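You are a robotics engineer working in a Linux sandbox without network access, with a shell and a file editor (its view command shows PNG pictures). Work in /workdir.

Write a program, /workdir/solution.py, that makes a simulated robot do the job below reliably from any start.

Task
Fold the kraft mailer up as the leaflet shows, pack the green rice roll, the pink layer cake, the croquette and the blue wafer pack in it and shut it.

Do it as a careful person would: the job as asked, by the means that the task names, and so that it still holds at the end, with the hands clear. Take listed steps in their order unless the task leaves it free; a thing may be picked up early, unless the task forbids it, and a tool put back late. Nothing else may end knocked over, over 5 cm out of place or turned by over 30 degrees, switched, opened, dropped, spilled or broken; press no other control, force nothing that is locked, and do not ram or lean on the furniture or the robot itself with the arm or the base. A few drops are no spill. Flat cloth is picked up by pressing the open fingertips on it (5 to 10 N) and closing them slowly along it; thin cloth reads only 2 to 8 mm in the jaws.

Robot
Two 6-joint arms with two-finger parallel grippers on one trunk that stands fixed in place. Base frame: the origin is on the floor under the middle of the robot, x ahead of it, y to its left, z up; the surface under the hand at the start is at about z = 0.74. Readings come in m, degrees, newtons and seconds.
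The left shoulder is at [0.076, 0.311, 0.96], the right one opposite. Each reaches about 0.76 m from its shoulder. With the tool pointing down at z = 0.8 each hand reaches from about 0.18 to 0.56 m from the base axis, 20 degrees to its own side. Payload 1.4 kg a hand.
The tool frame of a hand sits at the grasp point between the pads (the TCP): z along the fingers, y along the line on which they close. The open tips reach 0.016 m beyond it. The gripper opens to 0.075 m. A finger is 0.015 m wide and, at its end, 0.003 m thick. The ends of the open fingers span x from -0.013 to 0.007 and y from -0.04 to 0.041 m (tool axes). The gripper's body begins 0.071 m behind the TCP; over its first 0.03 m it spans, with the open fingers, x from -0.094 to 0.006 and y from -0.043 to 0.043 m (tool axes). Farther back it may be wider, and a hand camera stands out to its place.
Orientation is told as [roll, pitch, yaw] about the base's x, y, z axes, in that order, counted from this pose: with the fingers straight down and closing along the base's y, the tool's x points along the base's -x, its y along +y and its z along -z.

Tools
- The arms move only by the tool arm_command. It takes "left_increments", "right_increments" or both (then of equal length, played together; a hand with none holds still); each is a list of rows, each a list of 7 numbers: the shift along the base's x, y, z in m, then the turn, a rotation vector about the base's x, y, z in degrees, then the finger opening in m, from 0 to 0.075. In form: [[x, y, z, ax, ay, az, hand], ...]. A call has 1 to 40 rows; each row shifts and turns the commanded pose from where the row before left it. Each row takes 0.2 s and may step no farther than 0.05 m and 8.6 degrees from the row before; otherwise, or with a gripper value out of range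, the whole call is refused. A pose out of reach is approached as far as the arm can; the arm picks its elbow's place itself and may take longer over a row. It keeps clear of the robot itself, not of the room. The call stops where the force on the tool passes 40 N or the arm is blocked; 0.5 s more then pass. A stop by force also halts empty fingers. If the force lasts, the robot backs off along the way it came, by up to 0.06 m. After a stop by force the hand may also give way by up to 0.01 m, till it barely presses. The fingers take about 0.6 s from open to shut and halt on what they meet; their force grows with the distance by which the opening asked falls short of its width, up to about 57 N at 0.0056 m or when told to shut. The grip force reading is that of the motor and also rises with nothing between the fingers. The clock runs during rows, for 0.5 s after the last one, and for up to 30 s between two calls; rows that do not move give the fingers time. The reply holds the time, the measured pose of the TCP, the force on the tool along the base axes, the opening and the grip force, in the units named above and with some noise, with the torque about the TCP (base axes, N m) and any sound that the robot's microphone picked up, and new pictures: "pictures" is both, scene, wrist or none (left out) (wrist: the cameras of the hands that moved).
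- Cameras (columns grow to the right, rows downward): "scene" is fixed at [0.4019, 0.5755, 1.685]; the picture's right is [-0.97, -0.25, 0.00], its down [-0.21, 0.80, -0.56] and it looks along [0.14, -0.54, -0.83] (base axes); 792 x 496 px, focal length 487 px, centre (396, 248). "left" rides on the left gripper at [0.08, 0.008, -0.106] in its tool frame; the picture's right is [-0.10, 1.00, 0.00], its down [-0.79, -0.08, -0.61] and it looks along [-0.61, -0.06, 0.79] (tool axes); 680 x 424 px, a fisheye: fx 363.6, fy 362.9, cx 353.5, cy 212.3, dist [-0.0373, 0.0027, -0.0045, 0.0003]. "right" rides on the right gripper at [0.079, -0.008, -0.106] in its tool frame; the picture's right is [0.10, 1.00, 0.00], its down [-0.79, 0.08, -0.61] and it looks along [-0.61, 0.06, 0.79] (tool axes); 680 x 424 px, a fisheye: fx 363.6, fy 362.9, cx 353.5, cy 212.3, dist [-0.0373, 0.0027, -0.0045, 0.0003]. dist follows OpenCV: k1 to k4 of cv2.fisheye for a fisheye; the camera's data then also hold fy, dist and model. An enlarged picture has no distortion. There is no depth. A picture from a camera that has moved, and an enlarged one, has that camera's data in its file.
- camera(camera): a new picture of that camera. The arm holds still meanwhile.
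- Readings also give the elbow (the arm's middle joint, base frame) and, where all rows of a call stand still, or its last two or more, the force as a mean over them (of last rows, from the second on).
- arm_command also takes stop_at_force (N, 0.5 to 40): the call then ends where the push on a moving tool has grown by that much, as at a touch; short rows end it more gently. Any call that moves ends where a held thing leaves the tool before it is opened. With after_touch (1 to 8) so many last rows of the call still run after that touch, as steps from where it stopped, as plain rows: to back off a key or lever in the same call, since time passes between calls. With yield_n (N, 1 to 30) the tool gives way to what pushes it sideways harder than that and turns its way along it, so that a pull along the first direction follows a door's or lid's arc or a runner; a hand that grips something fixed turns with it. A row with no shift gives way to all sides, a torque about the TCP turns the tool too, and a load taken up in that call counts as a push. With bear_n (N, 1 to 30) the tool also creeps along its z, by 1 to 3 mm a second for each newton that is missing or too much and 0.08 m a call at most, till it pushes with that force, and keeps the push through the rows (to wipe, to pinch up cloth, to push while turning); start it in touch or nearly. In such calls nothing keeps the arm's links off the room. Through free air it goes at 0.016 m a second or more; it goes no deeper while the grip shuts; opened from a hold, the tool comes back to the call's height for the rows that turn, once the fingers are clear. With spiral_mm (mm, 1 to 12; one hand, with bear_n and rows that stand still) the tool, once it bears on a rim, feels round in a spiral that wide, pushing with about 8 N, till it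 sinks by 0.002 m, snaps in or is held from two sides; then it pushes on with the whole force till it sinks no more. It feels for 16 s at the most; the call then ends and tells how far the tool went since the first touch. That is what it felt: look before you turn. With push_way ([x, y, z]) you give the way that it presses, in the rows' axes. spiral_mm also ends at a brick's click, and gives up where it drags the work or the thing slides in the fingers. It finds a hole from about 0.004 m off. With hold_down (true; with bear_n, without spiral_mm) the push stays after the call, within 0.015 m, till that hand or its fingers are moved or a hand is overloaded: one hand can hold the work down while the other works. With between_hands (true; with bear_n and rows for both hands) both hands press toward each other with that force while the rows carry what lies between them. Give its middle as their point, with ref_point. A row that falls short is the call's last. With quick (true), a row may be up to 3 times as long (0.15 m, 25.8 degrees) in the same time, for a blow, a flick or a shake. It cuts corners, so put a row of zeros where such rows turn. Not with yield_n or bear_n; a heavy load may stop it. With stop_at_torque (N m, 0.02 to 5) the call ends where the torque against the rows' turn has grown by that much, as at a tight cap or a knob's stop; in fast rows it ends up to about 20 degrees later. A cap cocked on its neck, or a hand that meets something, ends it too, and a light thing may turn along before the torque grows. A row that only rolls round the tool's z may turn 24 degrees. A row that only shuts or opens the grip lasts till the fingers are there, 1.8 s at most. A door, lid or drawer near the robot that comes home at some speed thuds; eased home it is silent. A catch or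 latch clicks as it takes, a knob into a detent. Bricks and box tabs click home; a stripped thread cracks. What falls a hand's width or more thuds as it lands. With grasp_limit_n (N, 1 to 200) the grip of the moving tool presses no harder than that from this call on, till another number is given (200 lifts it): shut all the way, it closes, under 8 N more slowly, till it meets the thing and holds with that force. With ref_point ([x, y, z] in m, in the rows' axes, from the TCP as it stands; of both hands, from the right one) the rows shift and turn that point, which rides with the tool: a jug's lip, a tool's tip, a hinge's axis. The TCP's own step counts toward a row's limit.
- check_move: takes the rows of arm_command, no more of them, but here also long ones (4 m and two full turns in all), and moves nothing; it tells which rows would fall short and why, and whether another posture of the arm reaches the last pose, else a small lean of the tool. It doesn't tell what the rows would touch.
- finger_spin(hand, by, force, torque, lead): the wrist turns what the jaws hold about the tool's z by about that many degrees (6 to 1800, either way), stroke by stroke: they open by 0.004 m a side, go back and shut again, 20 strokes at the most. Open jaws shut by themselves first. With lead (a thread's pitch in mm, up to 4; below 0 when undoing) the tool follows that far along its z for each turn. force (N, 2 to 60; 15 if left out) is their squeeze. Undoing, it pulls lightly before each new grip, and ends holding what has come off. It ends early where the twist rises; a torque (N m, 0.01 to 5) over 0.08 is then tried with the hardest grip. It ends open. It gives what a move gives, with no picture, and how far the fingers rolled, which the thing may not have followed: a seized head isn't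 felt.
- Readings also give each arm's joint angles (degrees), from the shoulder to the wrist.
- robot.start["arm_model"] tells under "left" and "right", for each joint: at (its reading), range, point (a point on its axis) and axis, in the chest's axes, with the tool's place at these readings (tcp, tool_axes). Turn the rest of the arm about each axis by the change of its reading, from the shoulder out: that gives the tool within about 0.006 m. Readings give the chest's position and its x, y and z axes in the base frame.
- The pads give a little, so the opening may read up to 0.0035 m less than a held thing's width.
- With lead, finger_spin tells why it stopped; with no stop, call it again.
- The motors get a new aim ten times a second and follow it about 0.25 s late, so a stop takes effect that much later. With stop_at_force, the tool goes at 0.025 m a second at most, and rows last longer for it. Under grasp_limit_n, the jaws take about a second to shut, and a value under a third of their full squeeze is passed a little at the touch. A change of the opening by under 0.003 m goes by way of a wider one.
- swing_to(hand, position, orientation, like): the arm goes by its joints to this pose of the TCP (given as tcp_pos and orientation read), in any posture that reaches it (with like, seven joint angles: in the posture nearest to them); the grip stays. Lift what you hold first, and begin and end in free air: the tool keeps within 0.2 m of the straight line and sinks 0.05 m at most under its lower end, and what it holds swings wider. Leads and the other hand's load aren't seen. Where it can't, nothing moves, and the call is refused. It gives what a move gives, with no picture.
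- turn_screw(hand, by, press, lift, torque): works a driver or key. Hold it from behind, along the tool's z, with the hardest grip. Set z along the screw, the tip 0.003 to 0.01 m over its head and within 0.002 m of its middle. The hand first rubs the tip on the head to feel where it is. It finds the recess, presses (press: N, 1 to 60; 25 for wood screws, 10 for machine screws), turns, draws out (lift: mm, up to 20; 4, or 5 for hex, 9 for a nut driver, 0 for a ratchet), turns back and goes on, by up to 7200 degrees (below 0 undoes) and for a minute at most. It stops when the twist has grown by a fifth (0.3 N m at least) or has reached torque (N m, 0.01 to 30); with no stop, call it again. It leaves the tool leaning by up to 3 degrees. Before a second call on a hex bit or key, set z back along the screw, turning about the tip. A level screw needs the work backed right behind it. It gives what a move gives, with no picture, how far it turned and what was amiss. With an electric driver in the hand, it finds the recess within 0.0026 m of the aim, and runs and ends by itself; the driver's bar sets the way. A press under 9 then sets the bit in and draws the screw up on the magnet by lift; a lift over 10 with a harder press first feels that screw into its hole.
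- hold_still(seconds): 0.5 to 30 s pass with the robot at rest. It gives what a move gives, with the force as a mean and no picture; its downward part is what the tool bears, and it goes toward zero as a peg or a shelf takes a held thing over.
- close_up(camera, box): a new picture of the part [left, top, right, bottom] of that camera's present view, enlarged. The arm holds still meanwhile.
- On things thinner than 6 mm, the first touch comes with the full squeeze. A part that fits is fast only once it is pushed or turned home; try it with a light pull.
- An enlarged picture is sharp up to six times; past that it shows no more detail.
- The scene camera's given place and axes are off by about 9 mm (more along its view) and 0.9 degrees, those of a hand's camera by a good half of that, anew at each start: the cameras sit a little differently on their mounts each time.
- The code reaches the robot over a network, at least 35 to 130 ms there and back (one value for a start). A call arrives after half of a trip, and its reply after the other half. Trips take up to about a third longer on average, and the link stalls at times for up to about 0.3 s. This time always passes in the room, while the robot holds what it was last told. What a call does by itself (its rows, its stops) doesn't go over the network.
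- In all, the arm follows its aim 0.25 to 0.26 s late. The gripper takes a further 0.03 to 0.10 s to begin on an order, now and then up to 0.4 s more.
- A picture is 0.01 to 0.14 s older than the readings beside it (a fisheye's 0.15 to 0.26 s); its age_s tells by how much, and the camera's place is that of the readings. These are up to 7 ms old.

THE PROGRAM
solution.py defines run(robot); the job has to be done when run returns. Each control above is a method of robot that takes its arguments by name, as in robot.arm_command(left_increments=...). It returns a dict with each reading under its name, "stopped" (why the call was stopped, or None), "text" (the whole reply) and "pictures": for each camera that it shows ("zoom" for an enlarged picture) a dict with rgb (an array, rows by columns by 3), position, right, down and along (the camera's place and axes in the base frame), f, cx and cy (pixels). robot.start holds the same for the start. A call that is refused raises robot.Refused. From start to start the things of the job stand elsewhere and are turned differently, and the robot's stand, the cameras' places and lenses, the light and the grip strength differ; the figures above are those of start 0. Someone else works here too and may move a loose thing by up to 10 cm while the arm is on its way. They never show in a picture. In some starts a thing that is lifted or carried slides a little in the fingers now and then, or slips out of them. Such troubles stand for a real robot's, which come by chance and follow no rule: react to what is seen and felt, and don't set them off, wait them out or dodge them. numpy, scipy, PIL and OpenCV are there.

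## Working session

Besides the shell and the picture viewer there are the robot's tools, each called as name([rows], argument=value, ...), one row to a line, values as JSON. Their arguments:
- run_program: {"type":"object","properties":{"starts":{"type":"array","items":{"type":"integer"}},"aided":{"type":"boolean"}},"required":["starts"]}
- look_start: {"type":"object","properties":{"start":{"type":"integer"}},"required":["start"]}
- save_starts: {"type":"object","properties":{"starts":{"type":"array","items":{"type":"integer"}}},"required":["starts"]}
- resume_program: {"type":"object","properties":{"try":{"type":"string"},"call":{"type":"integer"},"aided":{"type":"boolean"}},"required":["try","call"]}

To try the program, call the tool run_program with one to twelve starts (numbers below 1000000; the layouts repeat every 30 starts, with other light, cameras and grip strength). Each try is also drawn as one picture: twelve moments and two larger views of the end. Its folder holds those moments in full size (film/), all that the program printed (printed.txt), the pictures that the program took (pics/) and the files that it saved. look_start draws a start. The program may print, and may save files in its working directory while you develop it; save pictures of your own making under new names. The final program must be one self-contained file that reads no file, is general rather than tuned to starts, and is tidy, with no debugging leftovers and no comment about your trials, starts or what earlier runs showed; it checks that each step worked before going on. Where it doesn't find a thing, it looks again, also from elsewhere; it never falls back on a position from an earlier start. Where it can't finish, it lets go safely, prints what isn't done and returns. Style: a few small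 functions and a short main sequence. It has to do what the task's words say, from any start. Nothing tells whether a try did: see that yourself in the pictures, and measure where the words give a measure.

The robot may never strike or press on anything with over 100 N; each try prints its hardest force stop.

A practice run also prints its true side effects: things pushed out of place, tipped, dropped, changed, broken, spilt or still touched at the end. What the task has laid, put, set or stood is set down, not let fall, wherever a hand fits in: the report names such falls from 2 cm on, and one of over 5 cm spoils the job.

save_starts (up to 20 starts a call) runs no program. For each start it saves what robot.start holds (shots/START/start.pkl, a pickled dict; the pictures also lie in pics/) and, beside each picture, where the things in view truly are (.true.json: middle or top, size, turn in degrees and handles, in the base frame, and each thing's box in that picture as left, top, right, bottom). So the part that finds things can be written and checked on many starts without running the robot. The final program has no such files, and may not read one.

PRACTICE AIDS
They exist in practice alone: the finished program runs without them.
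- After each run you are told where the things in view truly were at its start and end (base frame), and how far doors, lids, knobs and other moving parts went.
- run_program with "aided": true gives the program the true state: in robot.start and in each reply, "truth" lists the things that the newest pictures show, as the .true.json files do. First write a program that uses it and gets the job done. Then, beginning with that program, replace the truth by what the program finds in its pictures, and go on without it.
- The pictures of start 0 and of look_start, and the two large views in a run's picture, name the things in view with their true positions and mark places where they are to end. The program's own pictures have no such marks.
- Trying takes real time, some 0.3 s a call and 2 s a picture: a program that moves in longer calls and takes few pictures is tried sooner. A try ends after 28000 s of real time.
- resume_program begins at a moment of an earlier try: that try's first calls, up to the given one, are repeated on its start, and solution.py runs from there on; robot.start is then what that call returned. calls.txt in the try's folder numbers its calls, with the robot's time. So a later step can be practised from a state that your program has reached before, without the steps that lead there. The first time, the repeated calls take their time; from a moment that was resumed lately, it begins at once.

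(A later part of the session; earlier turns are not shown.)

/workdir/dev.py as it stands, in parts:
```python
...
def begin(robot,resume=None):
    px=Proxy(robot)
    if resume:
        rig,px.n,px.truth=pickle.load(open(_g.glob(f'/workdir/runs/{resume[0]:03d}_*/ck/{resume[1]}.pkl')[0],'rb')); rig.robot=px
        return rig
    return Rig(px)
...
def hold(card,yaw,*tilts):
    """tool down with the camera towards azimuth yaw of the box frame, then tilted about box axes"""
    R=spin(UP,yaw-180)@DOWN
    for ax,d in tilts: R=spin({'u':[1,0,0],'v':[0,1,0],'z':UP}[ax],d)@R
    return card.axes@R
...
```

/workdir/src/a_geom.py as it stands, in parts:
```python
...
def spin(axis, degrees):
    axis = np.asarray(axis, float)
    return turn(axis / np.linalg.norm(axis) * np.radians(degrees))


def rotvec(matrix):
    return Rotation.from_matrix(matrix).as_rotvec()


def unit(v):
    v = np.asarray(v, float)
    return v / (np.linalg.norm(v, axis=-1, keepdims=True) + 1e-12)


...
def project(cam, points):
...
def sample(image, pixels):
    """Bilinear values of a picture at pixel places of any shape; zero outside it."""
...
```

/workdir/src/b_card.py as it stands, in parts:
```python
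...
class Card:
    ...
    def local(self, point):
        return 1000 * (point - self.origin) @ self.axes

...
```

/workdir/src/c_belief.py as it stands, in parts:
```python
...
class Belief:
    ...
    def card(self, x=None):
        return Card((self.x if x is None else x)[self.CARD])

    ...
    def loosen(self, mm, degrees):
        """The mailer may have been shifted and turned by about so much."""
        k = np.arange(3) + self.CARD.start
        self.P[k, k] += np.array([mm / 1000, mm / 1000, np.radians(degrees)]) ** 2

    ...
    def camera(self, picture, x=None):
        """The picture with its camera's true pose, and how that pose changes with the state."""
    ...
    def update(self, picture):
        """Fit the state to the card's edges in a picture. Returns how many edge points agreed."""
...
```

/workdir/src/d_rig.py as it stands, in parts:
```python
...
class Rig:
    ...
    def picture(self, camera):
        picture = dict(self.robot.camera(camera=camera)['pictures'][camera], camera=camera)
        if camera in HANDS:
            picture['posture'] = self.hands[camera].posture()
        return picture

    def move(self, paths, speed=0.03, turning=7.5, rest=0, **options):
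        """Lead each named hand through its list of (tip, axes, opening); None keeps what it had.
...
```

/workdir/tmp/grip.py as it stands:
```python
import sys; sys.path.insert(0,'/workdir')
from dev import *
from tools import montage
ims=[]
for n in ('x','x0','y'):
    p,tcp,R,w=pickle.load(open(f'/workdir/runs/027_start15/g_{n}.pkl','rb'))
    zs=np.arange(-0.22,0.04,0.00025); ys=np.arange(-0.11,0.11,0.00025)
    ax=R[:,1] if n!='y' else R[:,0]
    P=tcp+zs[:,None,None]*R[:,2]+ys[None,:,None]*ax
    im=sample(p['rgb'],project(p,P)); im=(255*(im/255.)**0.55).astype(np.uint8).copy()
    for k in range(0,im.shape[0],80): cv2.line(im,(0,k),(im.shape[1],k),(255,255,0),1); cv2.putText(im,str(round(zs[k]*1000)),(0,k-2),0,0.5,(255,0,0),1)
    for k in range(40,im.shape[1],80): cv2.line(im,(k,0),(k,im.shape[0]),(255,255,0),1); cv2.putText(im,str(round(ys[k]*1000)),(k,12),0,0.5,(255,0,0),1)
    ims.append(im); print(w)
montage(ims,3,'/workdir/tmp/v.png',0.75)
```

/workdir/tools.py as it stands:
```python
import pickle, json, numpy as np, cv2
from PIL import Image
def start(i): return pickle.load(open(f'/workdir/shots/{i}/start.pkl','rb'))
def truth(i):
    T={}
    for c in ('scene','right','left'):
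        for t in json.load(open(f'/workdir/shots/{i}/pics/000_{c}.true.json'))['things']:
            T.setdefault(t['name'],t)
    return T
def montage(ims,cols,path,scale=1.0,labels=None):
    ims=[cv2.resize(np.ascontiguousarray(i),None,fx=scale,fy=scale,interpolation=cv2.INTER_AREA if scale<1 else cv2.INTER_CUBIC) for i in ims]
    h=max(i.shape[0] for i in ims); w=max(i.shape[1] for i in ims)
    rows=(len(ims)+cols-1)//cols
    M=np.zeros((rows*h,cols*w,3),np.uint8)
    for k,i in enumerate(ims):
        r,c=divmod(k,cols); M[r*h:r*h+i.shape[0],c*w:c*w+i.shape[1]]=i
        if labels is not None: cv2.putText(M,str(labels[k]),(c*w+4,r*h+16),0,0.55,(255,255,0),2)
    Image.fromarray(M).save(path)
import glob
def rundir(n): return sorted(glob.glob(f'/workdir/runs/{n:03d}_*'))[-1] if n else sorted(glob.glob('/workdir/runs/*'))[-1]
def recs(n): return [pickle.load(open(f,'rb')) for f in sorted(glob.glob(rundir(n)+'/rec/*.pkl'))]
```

View /workdir/tmp/v.png

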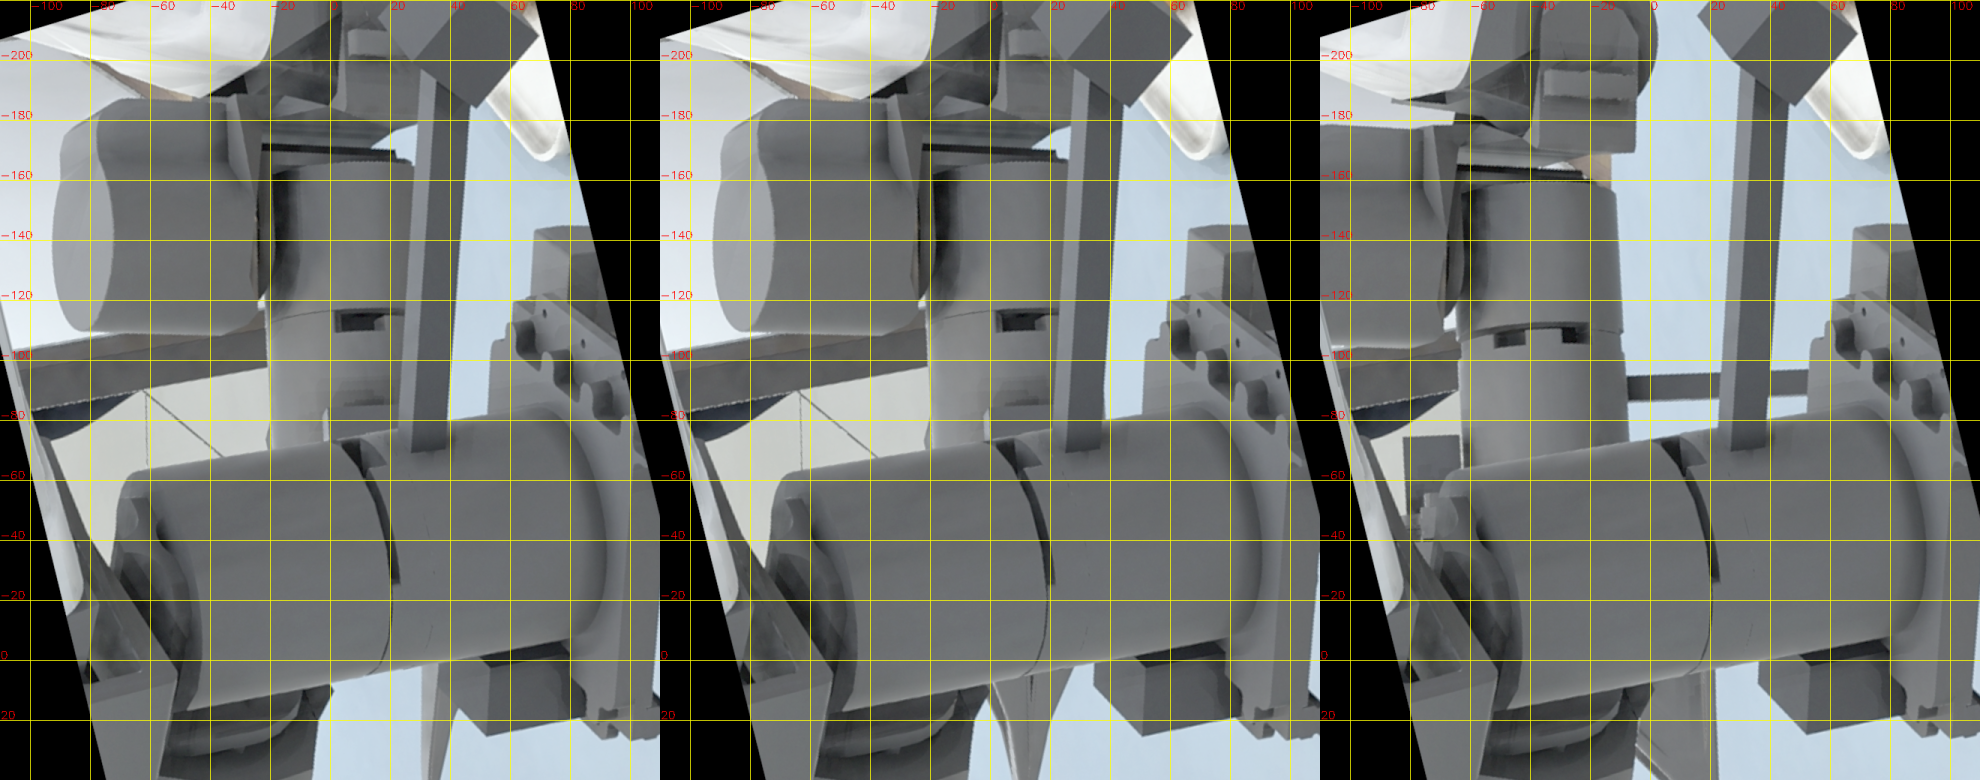

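```bash
cd /workdir; cat > solution.py <<'EOF'
import sys
sys.path.insert(0,'/workdir')
from dev import *
import re
def run(robot):
    rig=begin(robot); cam=robot.start['pictures']['scene']; H=rig.hands['right']
    for az in (-90,0,180):
      for lean in (0,-20,-35,-50):
        out=[]
        for x in (0.10,0.13,0.16,0.19):
            R=spin([0,1,0],-lean)@spin(UP,az-180)@DOWN
            tip=np.array([x,-0.055,0.728]); p=tip-TIP*R[:,2]
            mid=p+[0.12,0,0.06]
            rows=[[*(mid-H.tcp),*np.degrees(rotvec(R@H.tool.T)),0.0],[*(p-mid),0,0,0,0.0]]
            t=robot.check_move(right_increments=[[float(a) for a in r] for r in rows])['text']
            m=re.search(r'row \d: (.*?); short by ([\d.]+) m and ([\d.]+)',t)
            out.append((m.group(1)[-8:],m.group(2),m.group(3)) if m else 'ok')
        print(az,lean,out)
    rig.move({'left':[(np.array([0.3,0.62,0.9]),None,None)]})
    tip=np.array([0.62,-0.1,0.98]); d=unit(tip-cam['position']); z=unit(np.array([1,0,0])-d[0]*d)
    for name,x,w in (('x',d,0.04),('x0',d,0.0),('y',np.cross(d,z)*-1,0.04)):
        if name!='y': x=-x
        R=np.array([x,np.cross(z,x),z]).T
        rig.move({'right':[(tip,R,w)]},rest=4)
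        c=project(cam,H.tcp-0.05*H.tool[:,2]); 
        r=rig.robot.close_up(camera='scene',box=[int(c[0]-110),int(c[1]-69),int(c[0]+110),int(c[1]+69)])
        pickle.dump((r['pictures']['zoom'],H.tcp,H.tool,H.opening),open(f'g_{name}.pkl','wb'))
        print(name,H.tool.T@d)
EOF
sed -i 's/027_start15/028_start15/; s/-0.22,0.04/-0.2,0.06/' tmp/grip.py
```

```text
(no output)
```

run_program(starts=[15])

```text
start 15: the program ran to its end; ended at 19 s after 55 calls; force stops 0; side effects: none; picture: runs/028_start15/film.png
truly, at the start (base frame, m): kraft mailer middle [0.432, 0.083, 0.741], turned -72.0 degrees; green rice roll middle [0.443, 0.393, 0.754], turned -84.0 degrees; kraft mailer inside top [0.436, 0.085, 0.742], turned -72.0 degrees; pink layer cake middle [0.523, 0.396, 0.754], turned -93.0 degrees; croquette middle [0.41, -0.343, 0.754], turned 159.0 degrees; blue wafer pack middle [0.385, -0.419, 0.753], turned 168.0 degrees; kraft mailer left outer wall middle [0.394, 0.2, 0.741], turned to -0.0 degrees (shut 90.0, open 0.0); kraft mailer left front ear middle [0.313, 0.166, 0.741], turned to -0.0 degrees (shut 90.0, open 0.0); kraft mailer left wall top middle [0.384, 0.232, 0.741], turned to 0.0 degrees (shut 90.0, open 0.0); kraft mailer left inner wall middle [0.374, 0.263, 0.741], turned to 0.0 degrees (shut 90.0, open 0.0); kraft mailer right front ear middle [0.384, -0.053, 0.741], turned to -0.0 degrees (shut 90.0, open 0.0); kraft mailer front wall middle [0.348, 0.056, 0.741], turned to 0.0 degrees (shut 90.0, open 0.0); kraft mailer left back ear middle [0.48, 0.22, 0.741], turned to 0.0 degrees (shut 90.0, open 0.0); kraft mailer back wall middle [0.517, 0.111, 0.741], turned to -0.0 degrees (shut 90.0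, open 0.0); kraft mailer right wall top middle [0.48, -0.065, 0.741], turned to 0.0 degrees (shut 90.0, open 0.0); kraft mailer right inner wall middle [0.49, -0.096, 0.741], turned to 0.0 degrees (shut 90.0, open 0.0)
truly, at the end (base frame, m): kraft mailer middle [0.432, 0.083, 0.741], turned -72.0 degrees; green rice roll middle [0.443, 0.393, 0.754], turned -84.0 degrees; kraft mailer inside top [0.436, 0.085, 0.742], turned -72.0 degrees; pink layer cake middle [0.523, 0.396, 0.754], turned -93.0 degrees; croquette middle [0.41, -0.343, 0.754], turned 159.0 degrees; blue wafer pack middle [0.385, -0.419, 0.753], turned 168.0 degrees; kraft mailer right inner wall middle [0.49, -0.096, 0.741], turned to 0.0 degrees (shut 90.0, open 0.0); kraft mailer right back ear middle [0.551, 0.001, 0.741], turned to 0.0 degrees (shut 90.0, open 0.0); kraft mailer right wall top middle [0.48, -0.065, 0.741], turned to 0.0 degrees (shut 90.0, open 0.0); kraft mailer right lid wing middle [0.635, 0.037, 0.741], turned to 0.0 degrees (shut 90.0, open 0.0); kraft mailer right outer wall middle [0.47, -0.033, 0.741], turned to -0.0 degrees (shut 90.0, open 0.0); kraft mailer right front ear middle [0.384, -0.053, 0.741], turned to -0.0 degrees (shut 90.0, open 0.0); leaflet middle [0.846, 0.076, 0.873], turned -88.0 degrees; kraft mailer back wall middle [0.517, 0.111, 0.741], turned to -0.0 degrees (shut 90.0, open 0.0); snack tray middle [0.483, 0.395, 0.745], turned -88.0 degrees; kraft mailer lid middle [0.6, 0.138, 0.741], turned to -0.0 degrees (shut 90.0, open 0.0)
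truly, parts that move: kraft mailer left outer wall turns from 90 (shut) to 0 (open) degrees: -0 at the start, -0 to -0 on the way, -0 at the end; kraft mailer left front ear turns from 90 (shut) to 0 (open) degrees: -0 at the start, -0 to -0 on the way, -0 at the end; kraft mailer left wall top turns from 90 (shut) to 0 (open) degrees: 0 at the start, 0 to 0 on the way, 0 at the end; kraft mailer left inner wall turns from 90 (shut) to 0 (open) degrees: 0 at the start, 0 to 0 on the way, 0 at the end; kraft mailer right front ear turns from 90 (shut) to 0 (open) degrees: -0 at the start, -0 to -0 on the way, -0 at the end; kraft mailer front wall turns from 90 (shut) to 0 (open) degrees: 0 at the start, 0 to 0 on the way, 0 at the end; kraft mailer left back ear turns from 90 (shut) to 0 (open) degrees: 0 at the start, 0 to 0 on the way, 0 at the end; kraft mailer back wall turns from 90 (shut) to 0 (open) degrees: -0 at the start, -0 to -0 on the way, -0 at the end
-90 0 [("t's body", '0.009', '4.0'), ("t's body", '0.109', '0.0'), ("t's body", '0.076', '0.0'), ("t's body", '0.041', '0.0')]
-90 -20 [("t's body", '0.114', '0.0'), ("t's body", '0.078', '0.0'), ("t's body", '0.044', '0.0'), ("t's body", '0.011', '0.0')]
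-90 -35 [("t's body", '0.109', '0.0'), ("t's body", '0.069', '0.0'), ("t's body", '0.026', '0.0'), 'ok']
-90 -50 [("t's body", '0.102', '0.0'), ('houlder)', '0.012', '7.0'), ('houlder)', '0.028', '17.0'), ('houlder)', '0.042', '25.0')]
0 0 [("t's body", '0.027', '25.0'), ("t's body", '0.006', '6.0'), ('houlder)', '0.006', '8.0'), ('houlder)', '0.01', '12.0')]
0 -20 [('houlder)', '0.009', '11.0'), ('houlder)', '0.013', '15.0'), ('houlder)', '0.016', '19.0'), ('houlder)', '0.02', '22.0')]
0 -35 [('houlder)', '0.021', '22.0'), ('houlder)', '0.023', '25.0'), ('houlder)', '0.025', '27.0'), ('houlder)', '0.027', '30.0')]
0 -50 [('houlder)', '0.033', '33.0'), ('houlder)', '0.033', '35.0'), ('houlder)', '0.033', '37.0'), ('houlder)', '0.036', '38.0')]
180 0 [("t's body", '0.081', '0.0'), ("t's body", '0.047', '0.0'), ("t's body", '0.024', '0.0'), ("t's body", '0.024', '0.0')]
180 -20 [("t's body", '0.066', '0.0'), ("t's body", '0.025', '0.0'), 'ok', 'ok']
180 -35 [("t's body", '0.044', '0.0'), 'ok', 'ok', 'ok']
180 -50 ['ok', ('houlder)', '0.007', '2.0'), ('houlder)', '0.034', '10.0'), ('houlder)', '0.056', '16.0')]
x [-1.  0. -0.]
x0 [-1.  0. -0.]
y [-0. -1.  0.]
```

```bash
cd /workdir; python3 tmp/grip.py
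```

```text
0.0401
0.0
0.0399
```

View /workdir/tmp/v.png

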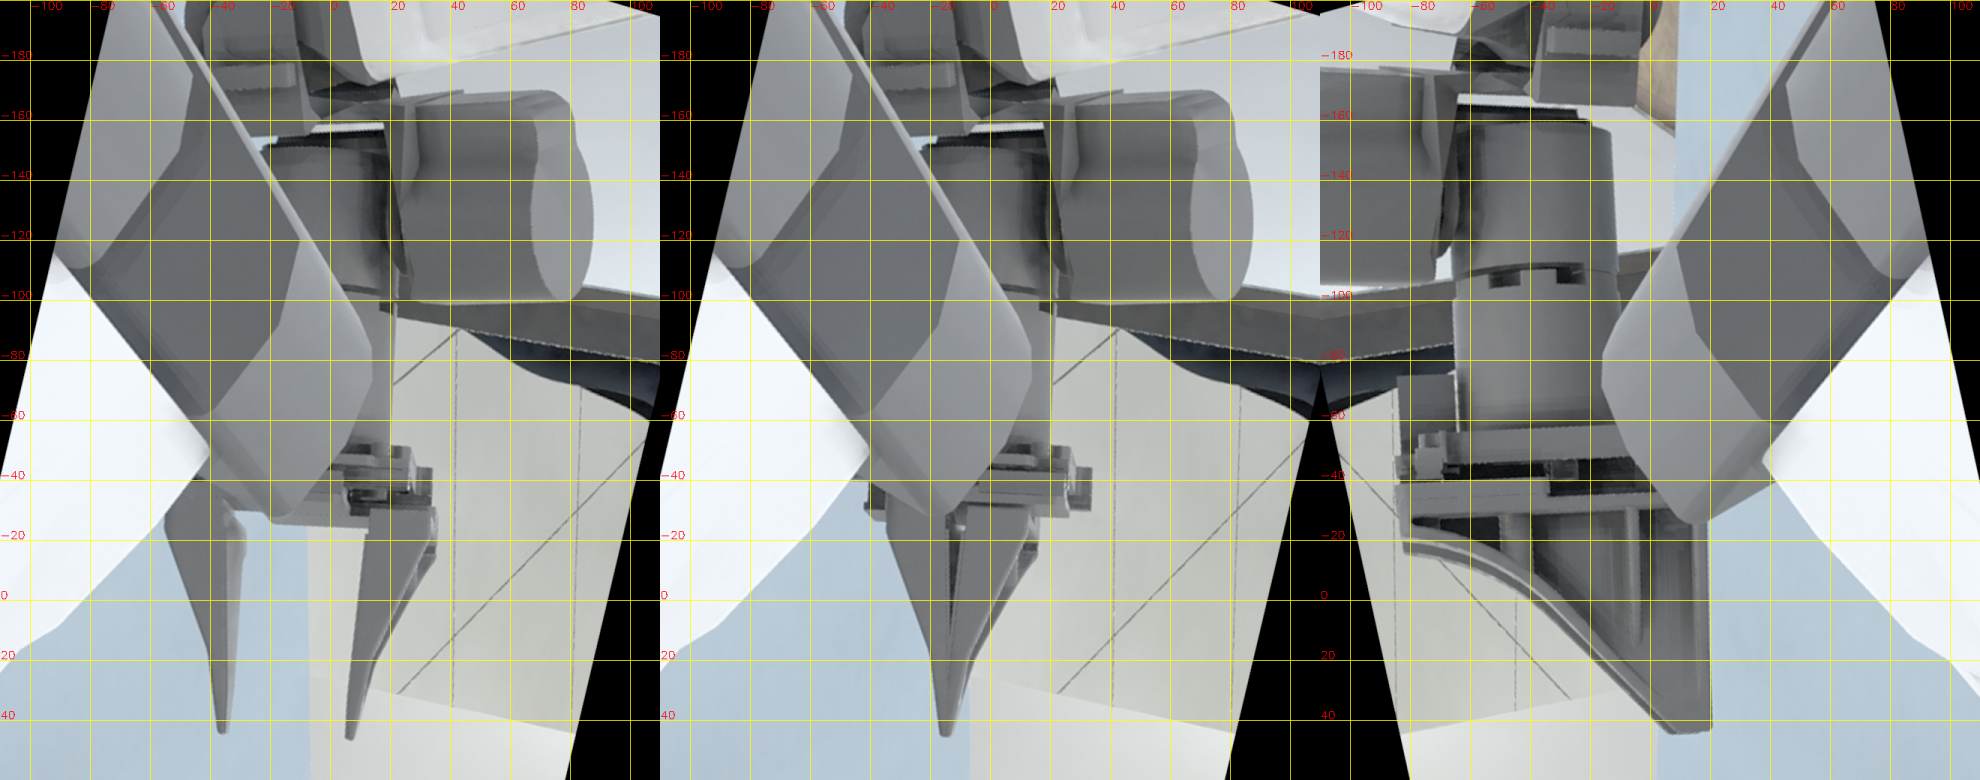

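```bash
cd /workdir; cat > tmp/edge.py <<'EOF'
import sys; sys.path.insert(0,'/workdir')
from dev import *
from tools import *
class R0:
    def __init__(s,i): s.start=start(i)
ims=[]
for i in range(30):
    rig=Rig(R0(i)); b=rig.belief; m=truth(i)['kraft mailer']
    b.x[54:57]=[*m['centre'][:2],np.radians(m['yaw'])]; b.loosen(1,0.3)
    p=dict(rig.robot.start['pictures']['scene'],camera='scene'); n=b.update(p); cam,_=b.camera(p)
    xs=np.arange(0.9,-0.1,-0.004); ys=np.arange(0.7,-0.7,-0.004)
    P=np.stack([*np.meshgrid(xs,ys,indexing='ij'),np.full((len(xs),len(ys)),TABLE)],-1)
    im=sample(p['rgb'],project(cam,P)).copy()
    for x in (0.1,0.2,0.3,0.7): k=int((0.9-x)/0.004); im[k,::3]=(255,0,0)
    im[::3,175]=(255,0,0)
    ims.append(im)
montage(ims,5,'/workdir/tmp/v.png',1.1,list(range(30)))
EOF
python3 tmp/edge.py
```

```text
(no output)
```

View /workdir/tmp/v.png

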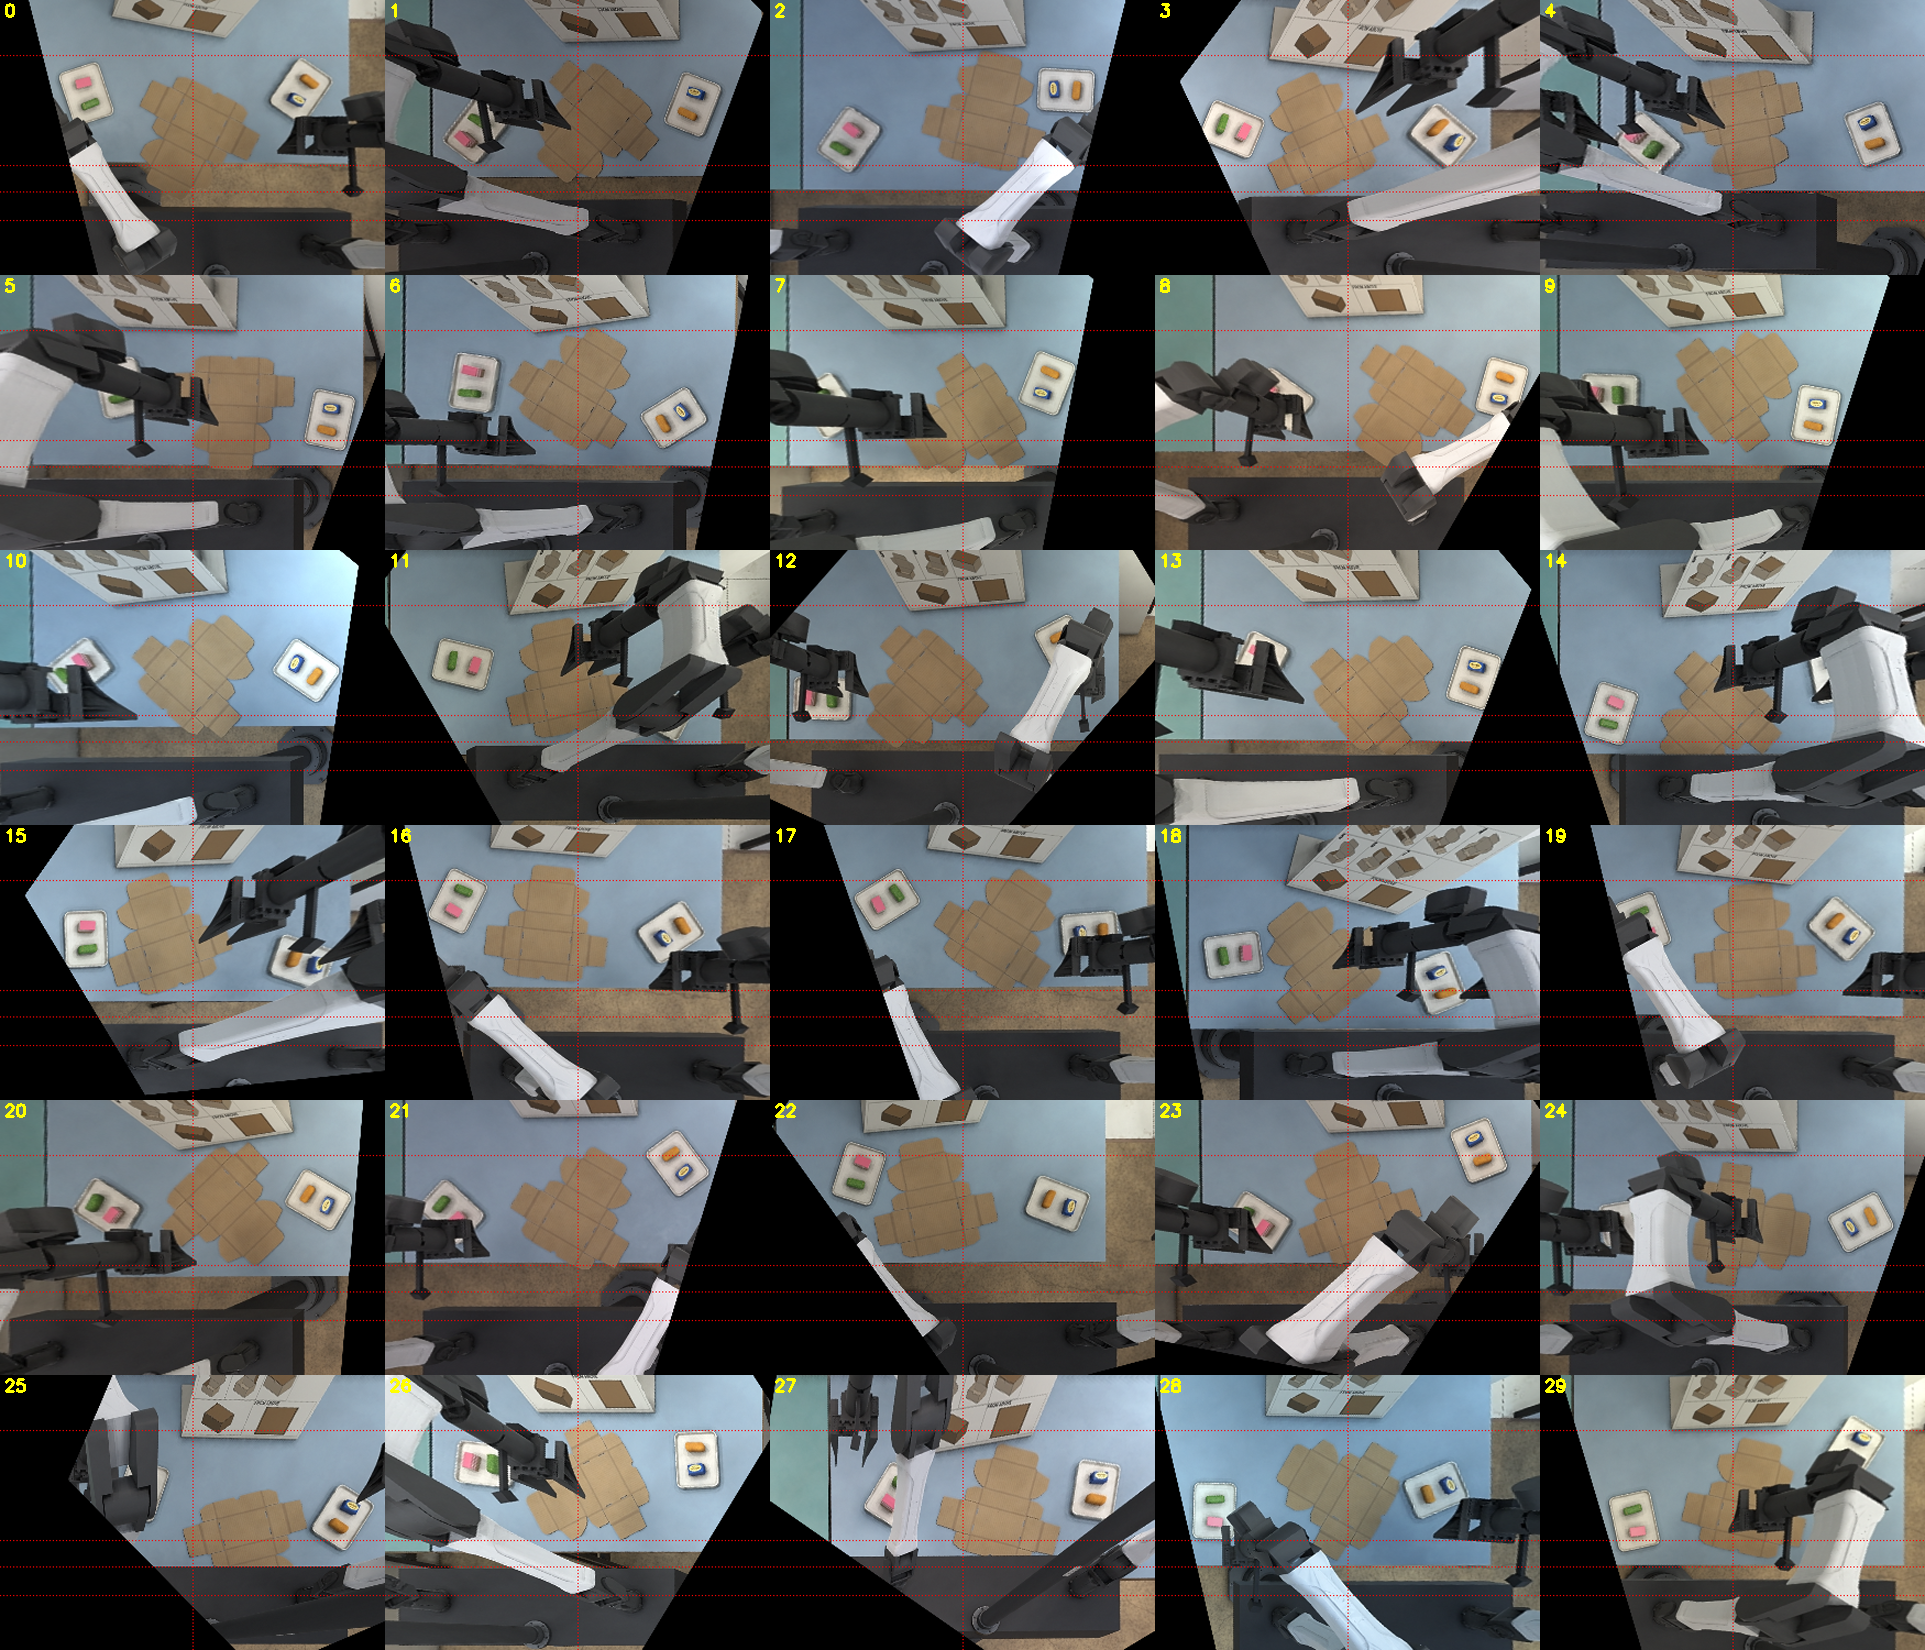

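```bash
cd /workdir; ls runs/023_start15 runs/020_start15; for r in 020 023 024 025; do echo "--- $r"; cat runs/${r}_start15/printed.txt | cut -c1-170 | head -40; done
```

```text
runs/020_start15:
calls.txt
ck
film
film.png
ov
pics
printed.txt
rec
solution.py

runs/023_start15:
calls.txt
ck
film
film.png
ov
pics
printed.txt
rec
solution.py
--- 020
11  l tip [ 17.8 -12.5   6.1] aim [ 20. -10. -20.] rot [-0.5  0.4  0.1] F [-6.  -6.2 16.5] w 75.1 
-90 18 0 25
14  r tip [228.6  -3.5  -1.9] aim [229.8  -3.  -11.2] rot [-0.1  0.7 -0.3] F [ 0.1 -2.4  5.5] w 0.0 
z0 -0.8731669493013969
17 -3 [218.1  -3.   -3.1] F [6. 3. 1.] [0.0, -0.0, -0.0] [0.432, 0.083, 0.741] -72.0
19 6 [218.2  -2.2   2.5] F [ 4.  3. -3.] [0.8, 0.8, 0.8] [0.432, 0.083, 0.741] -72.0
21 12 [196.3  -1.   13.2] F [ 0. -3. -1.] [0.6, 1.0, 0.9] [0.432, 0.083, 0.741] -72.0
23 off [248.1  -3.   33.2] F [ -2. -11.   0.] [0.6, 1.0, 0.9] [0.432, 0.083, 0.741] -72.0
-90 18 0.05 25
26  r tip [204.3  -4.6   6.2] aim [205.9  -4.   -3.6] rot [0.1 0.  0. ] F [ 0.8 -3.5  6.9] w 50.0 
z0 -0.49775769656636903
29 -3 [190.7  -3.3   6.2] F [4. 1. 1.] [0.5, 1.0, 0.9] [0.432, 0.083, 0.741] -72.0
31 6 [190.7  -1.9  10.6] F [ 5.  1. -1.] [2.0, 1.1, 1.0] [0.432, 0.083, 0.741] -72.0
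33 12 [189.9  -1.6  17.8] F [ 4. -1. -0.] [2.2, 4.3, 4.1] [0.432, 0.083, 0.741] -72.0
35 16 [189.5  -1.6  22.2] F [ 3.  8. -1.] [3.4, 4.9, 4.7] [0.432, 0.083, 0.741] -72.0
37 20 [188.5  -1.7  27.7] F [ 2. -1. -0.] [4.7, 6.5, 6.2] [0.432, 0.083, 0.741] -72.0
39 26 [186.7  -1.8  33.2] F [ 2.  0. -0.] [5.1, 8.7, 8.4] [0.432, 0.083, 0.741] -72.0
41 34 [185.   -1.6  41. ] F [ 4.  0. -1.] [8.0, 9.4, 9.1] [0.432, 0.083, 0.741] -72.0
43 off [225.8  -3.5  38.9] F [-0. -4.  1.] [0.2, -0.2, -0.2] [0.432, 0.083, 0.741] -72.0
--- 023
(-90, 18, 0.05, 12, 1) -0.5 [217.1 -10.6  -3.7] [211.5  -9.4  17.7] [0.1, -0.0, -0.0] [0.432, 0.083]
(-90, 18, 0.05, 12, 6) -1.2 [217.1  -9.9  -4.3] [207.1  -8.1  18.2] [0.0, -0.0, 0.0] [0.432, 0.083]
(-90, 18, 0.05, 25, 1) -1.3 [215.6  -8.5  -4.5] [196.3 -10.8  14.7] [0.7, 0.4, 0.3] [0.432, 0.083]
(-90, 8, 0.05, 12, 2) -1.5 [212.9  -8.8  -0.2] [208.2  -8.4  19.2] [0.0, -0.0, 0.0] [0.432, 0.083]
(-90, 8, 0.05, 25, 2) -1.6 [200.3 -10.5  -0.1] [195.2 -10.5  16.8] [0.0, -0.1, 0.0] [0.432, 0.083]
(-90, 30, 0.05, 15, 2) -0.5 [217.4  -7.7  -3.4] [204.6  -9.8  16.8] [0.3, 0.0, 0.0] [0.432, 0.083]
(-90, 45, 0.05, 15, 2) 0.3 [213.6  -8.5  -0.6] [202.5 -11.5  17.6] [0.0, -0.0, 0.0] [0.432, 0.083]
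(-90, 15, 0, 12, 2) -1.4 [219.2 -10.8  -3.3] [211.   -9.7  16.8] [0.5, 0.0, 0.0] [0.432, 0.083]
(-90, 30, 0, 15, 2) -1.4 [205.9  -8.9  -1.3] [204.4 -10.3  17. ] [0.0, -0.1, 0.1] [0.433, 0.083]
(-90, 45, 0, 15, 2) -0.8 [205.6  -8.7  -1. ] [203.4 -12.1  16.5] [0.0, -0.1, 0.1] [0.433, 0.084]
(0, 30, 0, 15, 2) -1.1 [217.6 -10.7  -2.2] [205.3 -10.5  17.3] [0.0, -0.1, 0.1] [0.433, 0.084]
(0, 45, 0, 15, 2) -1.2 [218.4 -10.3  -2.8] [203.4  -9.7  17.9] [0.0, -0.0, 0.1] [0.433, 0.083]
(0, 55, 0, 15, 2) -0.9 [206.2  -8.   -1.4] [203.  -12.5  16.3] [0.0, -0.0, 0.0] [0.433, 0.084]
  ! 79 stopped in row 8 (right hand): the force on the tool passed its limit at 40 N (the readings are from after the stop); the commanded pose is now the measured one st
(0, 10, 0, 15, 2) 1.2 [213.7 -10.7   0.9] [206.5 -14.1  17.1] [0.0, -0.0, -0.0] [0.432, 0.085]
--- 024
12  l tip [-19.4  -1.5   0.2] aim [-20.  -0. -12.] rot [ 0.2 -0.1 -0.1] F [-4.2 -4.   7.8] w 74.8 
13  l tip [ -5.5 -59.9  -0.4] aim [-12.9 -75.8 -12. ] rot [ 3.4 -1.4 -0. ] F [3.  6.9 3.4] w 75.0 
    T [0.401, 0.068, 0.741] -70.0 0 {}
15  l tip [ -1.7 -59.5   0. ] aim [-12.9 -75.8 -12. ] rot [ 2.7 -2.2  1. ] F [2.1 2.7 5.1] w 74.9 
    T [0.399, 0.066, 0.741] -70.0 0 {}
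17  l tip [ -6.1 -58.8   0.3] aim [-12.9 -75.8 -12. ] rot [ 3.4 -1.4 -0.1] F [2.1 3.9 4.9] w 75.0 
    T [0.385, 0.063, 0.741] -68.0 0 {}
19  l tip [ -7.4 -78.2  -0.9] aim [-12.9 -75.8 -12. ] rot [-0.7 -0.9  0.8] F [-5.7 -4.   7.7] w 75.0 
    T [0.386, 0.064, 0.741] -69.0 0 {}
--- 025
0.075 0 -22 finger [-26.1 -60.    1.4] card [-21. -43.   1.] F [0.8 3.8 7.5]
0 0 -22 finger [37.  53.5 -2.9] card [26. 38. -1.] F [ 0.7 -3.2  5.1]
0 0 -12 finger [-31.3 -63.2  -0.4] card [-17. -32.   1.] F [-1.4  2.7  5.9]
0 25 -22 finger [50.4 40.6 -1.5] card [39. 27. -2.] F [-1.1 -3.5  6.6]
0.03 25 -22 finger [-13.8 -57.7   1.8] card [ -6. -40.   2.] F [-2.4  4.3 11.4]
0.01 25 -12 finger [46.7 53.8 -2.2] card [16. 16. -3.] F [ 5.2 -5.6  3.1]
```

```bash
cd /workdir; cat runs/023_start15/solution.py; cat > solution.py <<'EOF'
import sys
sys.path.insert(0,'/workdir')
from dev import *
def run(robot):
    rig=begin(robot,(20,13)); B=rig.belief.card(); h='right'; H=rig.hands[h]
    def pose(u,z,tilt,w,v=0):
        R=hold(B,-90,('v',tilt)); y=R[:,1]*np.sign(R[:,1]@B.axes[:,0])
        return B.at(u,v,z)-y*w/2-0.0055*R[:,0],R,w
    def attempt(tilt,w,over,press,rows):
        P=lambda u,z:pose(u,z,tilt,w)
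        off=B.local(P(0,0)[0])
        rig.move({h:[P(230,8),P(228,1),P(226,-press),P(218-over/2,-press),P(218-over,-press)]}); p0=B.local(H.pose()[0])-off
        rig.move({h:[P(218-over,-press+(22+press)*(k+1)/rows) for k in range(rows)]},speed=0.05); p1=B.local(H.pose()[0])-off
        rig.picture(h); s=rig.robot.seen; a=[s['right '+n]['now'] for n in ('outer wall','wall top','inner wall')]
        lift=np.radians(a)@[126,64.5,59.6]
        return lift,'%.0f/%.0f>%.0f:%.1f'%(p0[0],p0[2],p1[0],lift)
    for par in ((18,0.04,25,7,6),(18,0.04,25,7,1),(18,0.04,12,7,1),(18,0,25,7,6),(18,0,25,7,1),(25,0,25,7,1),(25,0.04,25,7,1),(12,0.04,25,10,1),(18,0.04,35,12,1),(18,0.04,35,12,6)):
        out=[]
        for k in range(4):
            lift,t=attempt(*par); out.append(t)
            if lift>10: break
        print(par,out,rig.robot.seen['kraft mailer']['centre'][:2])
        rig.move({h:[pose(240,22,18,0),pose(210,22,18,0),pose(210,-8,18,0),pose(210,12,18,0)]})
EOF
```

```text
import sys
sys.path.insert(0,'/workdir')
from dev import *
def run(robot):
    rig=begin(robot,(20,13)); B=rig.belief.card(); h='right'; H=rig.hands[h]
    def trial(az,tilt,w,over,rows,v=-10):
        def pose(u,z):
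            R=hold(B,az,('v',tilt),('u',8)); y=R[:,1]*np.sign(R[:,1]@B.axes[:,0])
            return B.at(u,v,z)-(y*w/2 if az==-90 else 0)-0.0055*R[:,0],R,w
        off=B.local(pose(0,0)[0])-[0,v,0]
        rig.move({h:[pose(230,15),pose(230,4),pose(229,-10)]})
        z0=B.local(H.pose()[0])[2]-off[2]+1
        rig.move({h:[pose(226,z0-3),pose(216,z0-2),pose(218-over,z0-2)]}); p0=B.local(H.pose()[0])-off
        rig.move({h:[pose(218-over,z0-2+20*(k+1)/rows) for k in range(rows)]}); p1=B.local(H.pose()[0])-off
        see(rig,h,False); s=rig.robot.seen
        print((az,tilt,w,over,rows),round(z0,1),p0,p1,[s['right '+n]['now'] for n in ('outer wall','wall top','inner wall')],s['kraft mailer']['centre'][:2])
        rig.move({h:[pose(235,25),pose(208,25),pose(208,-8),pose(208,15)]})
    for a in [(-90,18,.05,12,1),(-90,18,.05,12,6),(-90,18,.05,25,1),(-90,8,.05,12,2),(-90,8,.05,25,2),(-90,30,.05,15,2),(-90,45,.05,15,2),
              (-90,15,0,12,2),(-90,30,0,15,2),(-90,45,0,15,2),(0,30,0,15,2),(0,45,0,15,2),(0,55,0,15,2),(0,10,0,15,2)]:
        trial(*a)
```

resume_program(try="020_start15", call=13, aided=true)

```text
start 15: the program ran to its end; ended at 85 s after 64 calls; force stops 0; side effects: order box is still touched; order box right inner is still touched; picture: runs/029_start15/film.png
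truly, at the start (base frame, m): kraft mailer middle [0.432, 0.083, 0.741], turned -72.0 degrees; green rice roll middle [0.443, 0.393, 0.754], turned -84.0 degrees; kraft mailer inside top [0.436, 0.085, 0.742], turned -72.0 degrees; pink layer cake middle [0.523, 0.396, 0.754], turned -93.0 degrees; croquette middle [0.41, -0.343, 0.754], turned 159.0 degrees; blue wafer pack middle [0.385, -0.419, 0.753], turned 168.0 degrees; kraft mailer left outer wall middle [0.394, 0.2, 0.741], turned to -0.0 degrees (shut 90.0, open 0.0); kraft mailer left front ear middle [0.313, 0.166, 0.741], turned to -0.0 degrees (shut 90.0, open 0.0); kraft mailer left wall top middle [0.384, 0.232, 0.741], turned to 0.0 degrees (shut 90.0, open 0.0); kraft mailer left inner wall middle [0.374, 0.263, 0.741], turned to 0.0 degrees (shut 90.0, open 0.0); kraft mailer right front ear middle [0.384, -0.053, 0.741], turned to -0.0 degrees (shut 90.0, open 0.0); kraft mailer front wall middle [0.348, 0.056, 0.741], turned to 0.0 degrees (shut 90.0, open 0.0); kraft mailer left back ear middle [0.48, 0.22, 0.741], turned to 0.0 degrees (shut 90.0, open 0.0); kraft mailer back wall middle [0.517, 0.111, 0.741], turned to -0.0 degrees (shut 90.0, open 0.0); kraft mailer right wall top middle [0.48, -0.065, 0.741], turned to 0.0 degrees (shut 90.0, open 0.0); kraft mailer right inner wall middle [0.49, -0.096, 0.741], turned to 0.0 degrees (shut 90.0, open 0.0)
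truly, at the end (base frame, m): kraft mailer middle [0.442, 0.063, 0.741], turned -72.0 degrees; green rice roll middle [0.443, 0.393, 0.754], turned -84.0 degrees; kraft mailer inside top [0.446, 0.064, 0.742], turned -72.0 degrees; pink layer cake middle [0.523, 0.396, 0.754], turned -93.0 degrees; croquette middle [0.41, -0.343, 0.754], turned 159.0 degrees; kraft mailer right inner wall middle [0.494, -0.099, 0.77], turned to 57.4 degrees (shut 90.0, open 0.0); kraft mailer right wall top middle [0.49, -0.086, 0.741], turned to 10.7 degrees (shut 90.0, open 0.0); kraft mailer right outer wall middle [0.48, -0.054, 0.741], turned to -0.0 degrees (shut 90.0, open 0.0); kraft mailer front wall middle [0.358, 0.036, 0.741], turned to 0.2 degrees (shut 90.0, open 0.0); kraft mailer back wall middle [0.527, 0.09, 0.741], turned to 0.0 degrees (shut 90.0, open 0.0); kraft mailer right back ear middle [0.561, -0.02, 0.741], turned to 0.0 degrees (shut 90.0, open 0.0); kraft mailer right front ear middle [0.394, -0.073, 0.741], turned to 0.0 degrees (shut 90.0, open 0.0); kraft mailer left outer wall middle [0.405, 0.18, 0.741], turned to 0.1 degrees (shut 90.0, open 0.0); kraft mailer left front ear middle [0.324, 0.146, 0.741], turned to 0.0 degrees (shut 90.0, open 0.0); kraft mailer left back ear middle [0.491, 0.199, 0.741], turned to 0.0 degrees (shut 90.0, open 0.0); kraft mailer left wall top middle [0.395, 0.212, 0.741], turned to -0.1 degrees (shut 90.0, open 0.0)
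truly, parts that move: kraft mailer left outer wall turns from 90 (shut) to 0 (open) degrees: -0 at the start, -0 to 0.1 on the way, 0.1 at the end; kraft mailer left front ear turns from 90 (shut) to 0 (open) degrees: -0 at the start, -0 to -0 on the way, 0 at the end; kraft mailer left wall top turns from 90 (shut) to 0 (open) degrees: 0 at the start, -0.1 to 0 on the way, -0.1 at the end; kraft mailer left inner wall turns from 90 (shut) to 0 (open) degrees: 0 at the start, 0 to 0 on the way, 0 at the end; kraft mailer right front ear turns from 90 (shut) to 0 (open) degrees: -0 at the start, -0 to -0 on the way, 0 at the end; kraft mailer front wall turns from 90 (shut) to 0 (open) degrees: 0 at the start, 0 to 0.2 on the way, 0.2 at the end; kraft mailer left back ear turns from 90 (shut) to 0 (open) degrees: 0 at the start, 0 to 0 on the way, 0 at the end; kraft mailer back wall turns from 90 (shut) to 0 (open) degrees: -0 at the start, -0 to -0 on the way, 0 at the end
(18, 0.04, 25, 7, 6) ['216/-5>194:2.5', '215/-5>212:27.3'] [0.432, 0.083]
(18, 0.04, 25, 7, 1) ['216/-5>194:2.3', '216/-6>213:26.7'] [0.432, 0.083]
(18, 0.04, 12, 7, 1) ['217/-5>209:1.0', '217/-4>211:4.1', '217/-4>214:27.8'] [0.432, 0.083]
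(18, 0, 25, 7, 6) ['218/-5>215:26.9'] [0.432, 0.083]
(18, 0, 25, 7, 1) ['218/-4>194:2.2', '218/-5>214:27.5'] [0.432, 0.083]
(25, 0, 25, 7, 1) ['219/-4>192:3.7', '218/-5>214:28.2'] [0.433, 0.084]
(25, 0.04, 25, 7, 1) ['216/-5>193:2.8', '216/-5>213:25.2'] [0.433, 0.084]
(12, 0.04, 25, 10, 1) ['216/-3>212:29.8'] [0.433, 0.084]
(18, 0.04, 35, 12, 1) ['215/-6>185:2.8', '215/-6>209:30.4'] [0.433, 0.084]
(18, 0.04, 35, 12, 6) ['211/-5>189:64.1'] [0.433, 0.084]
```

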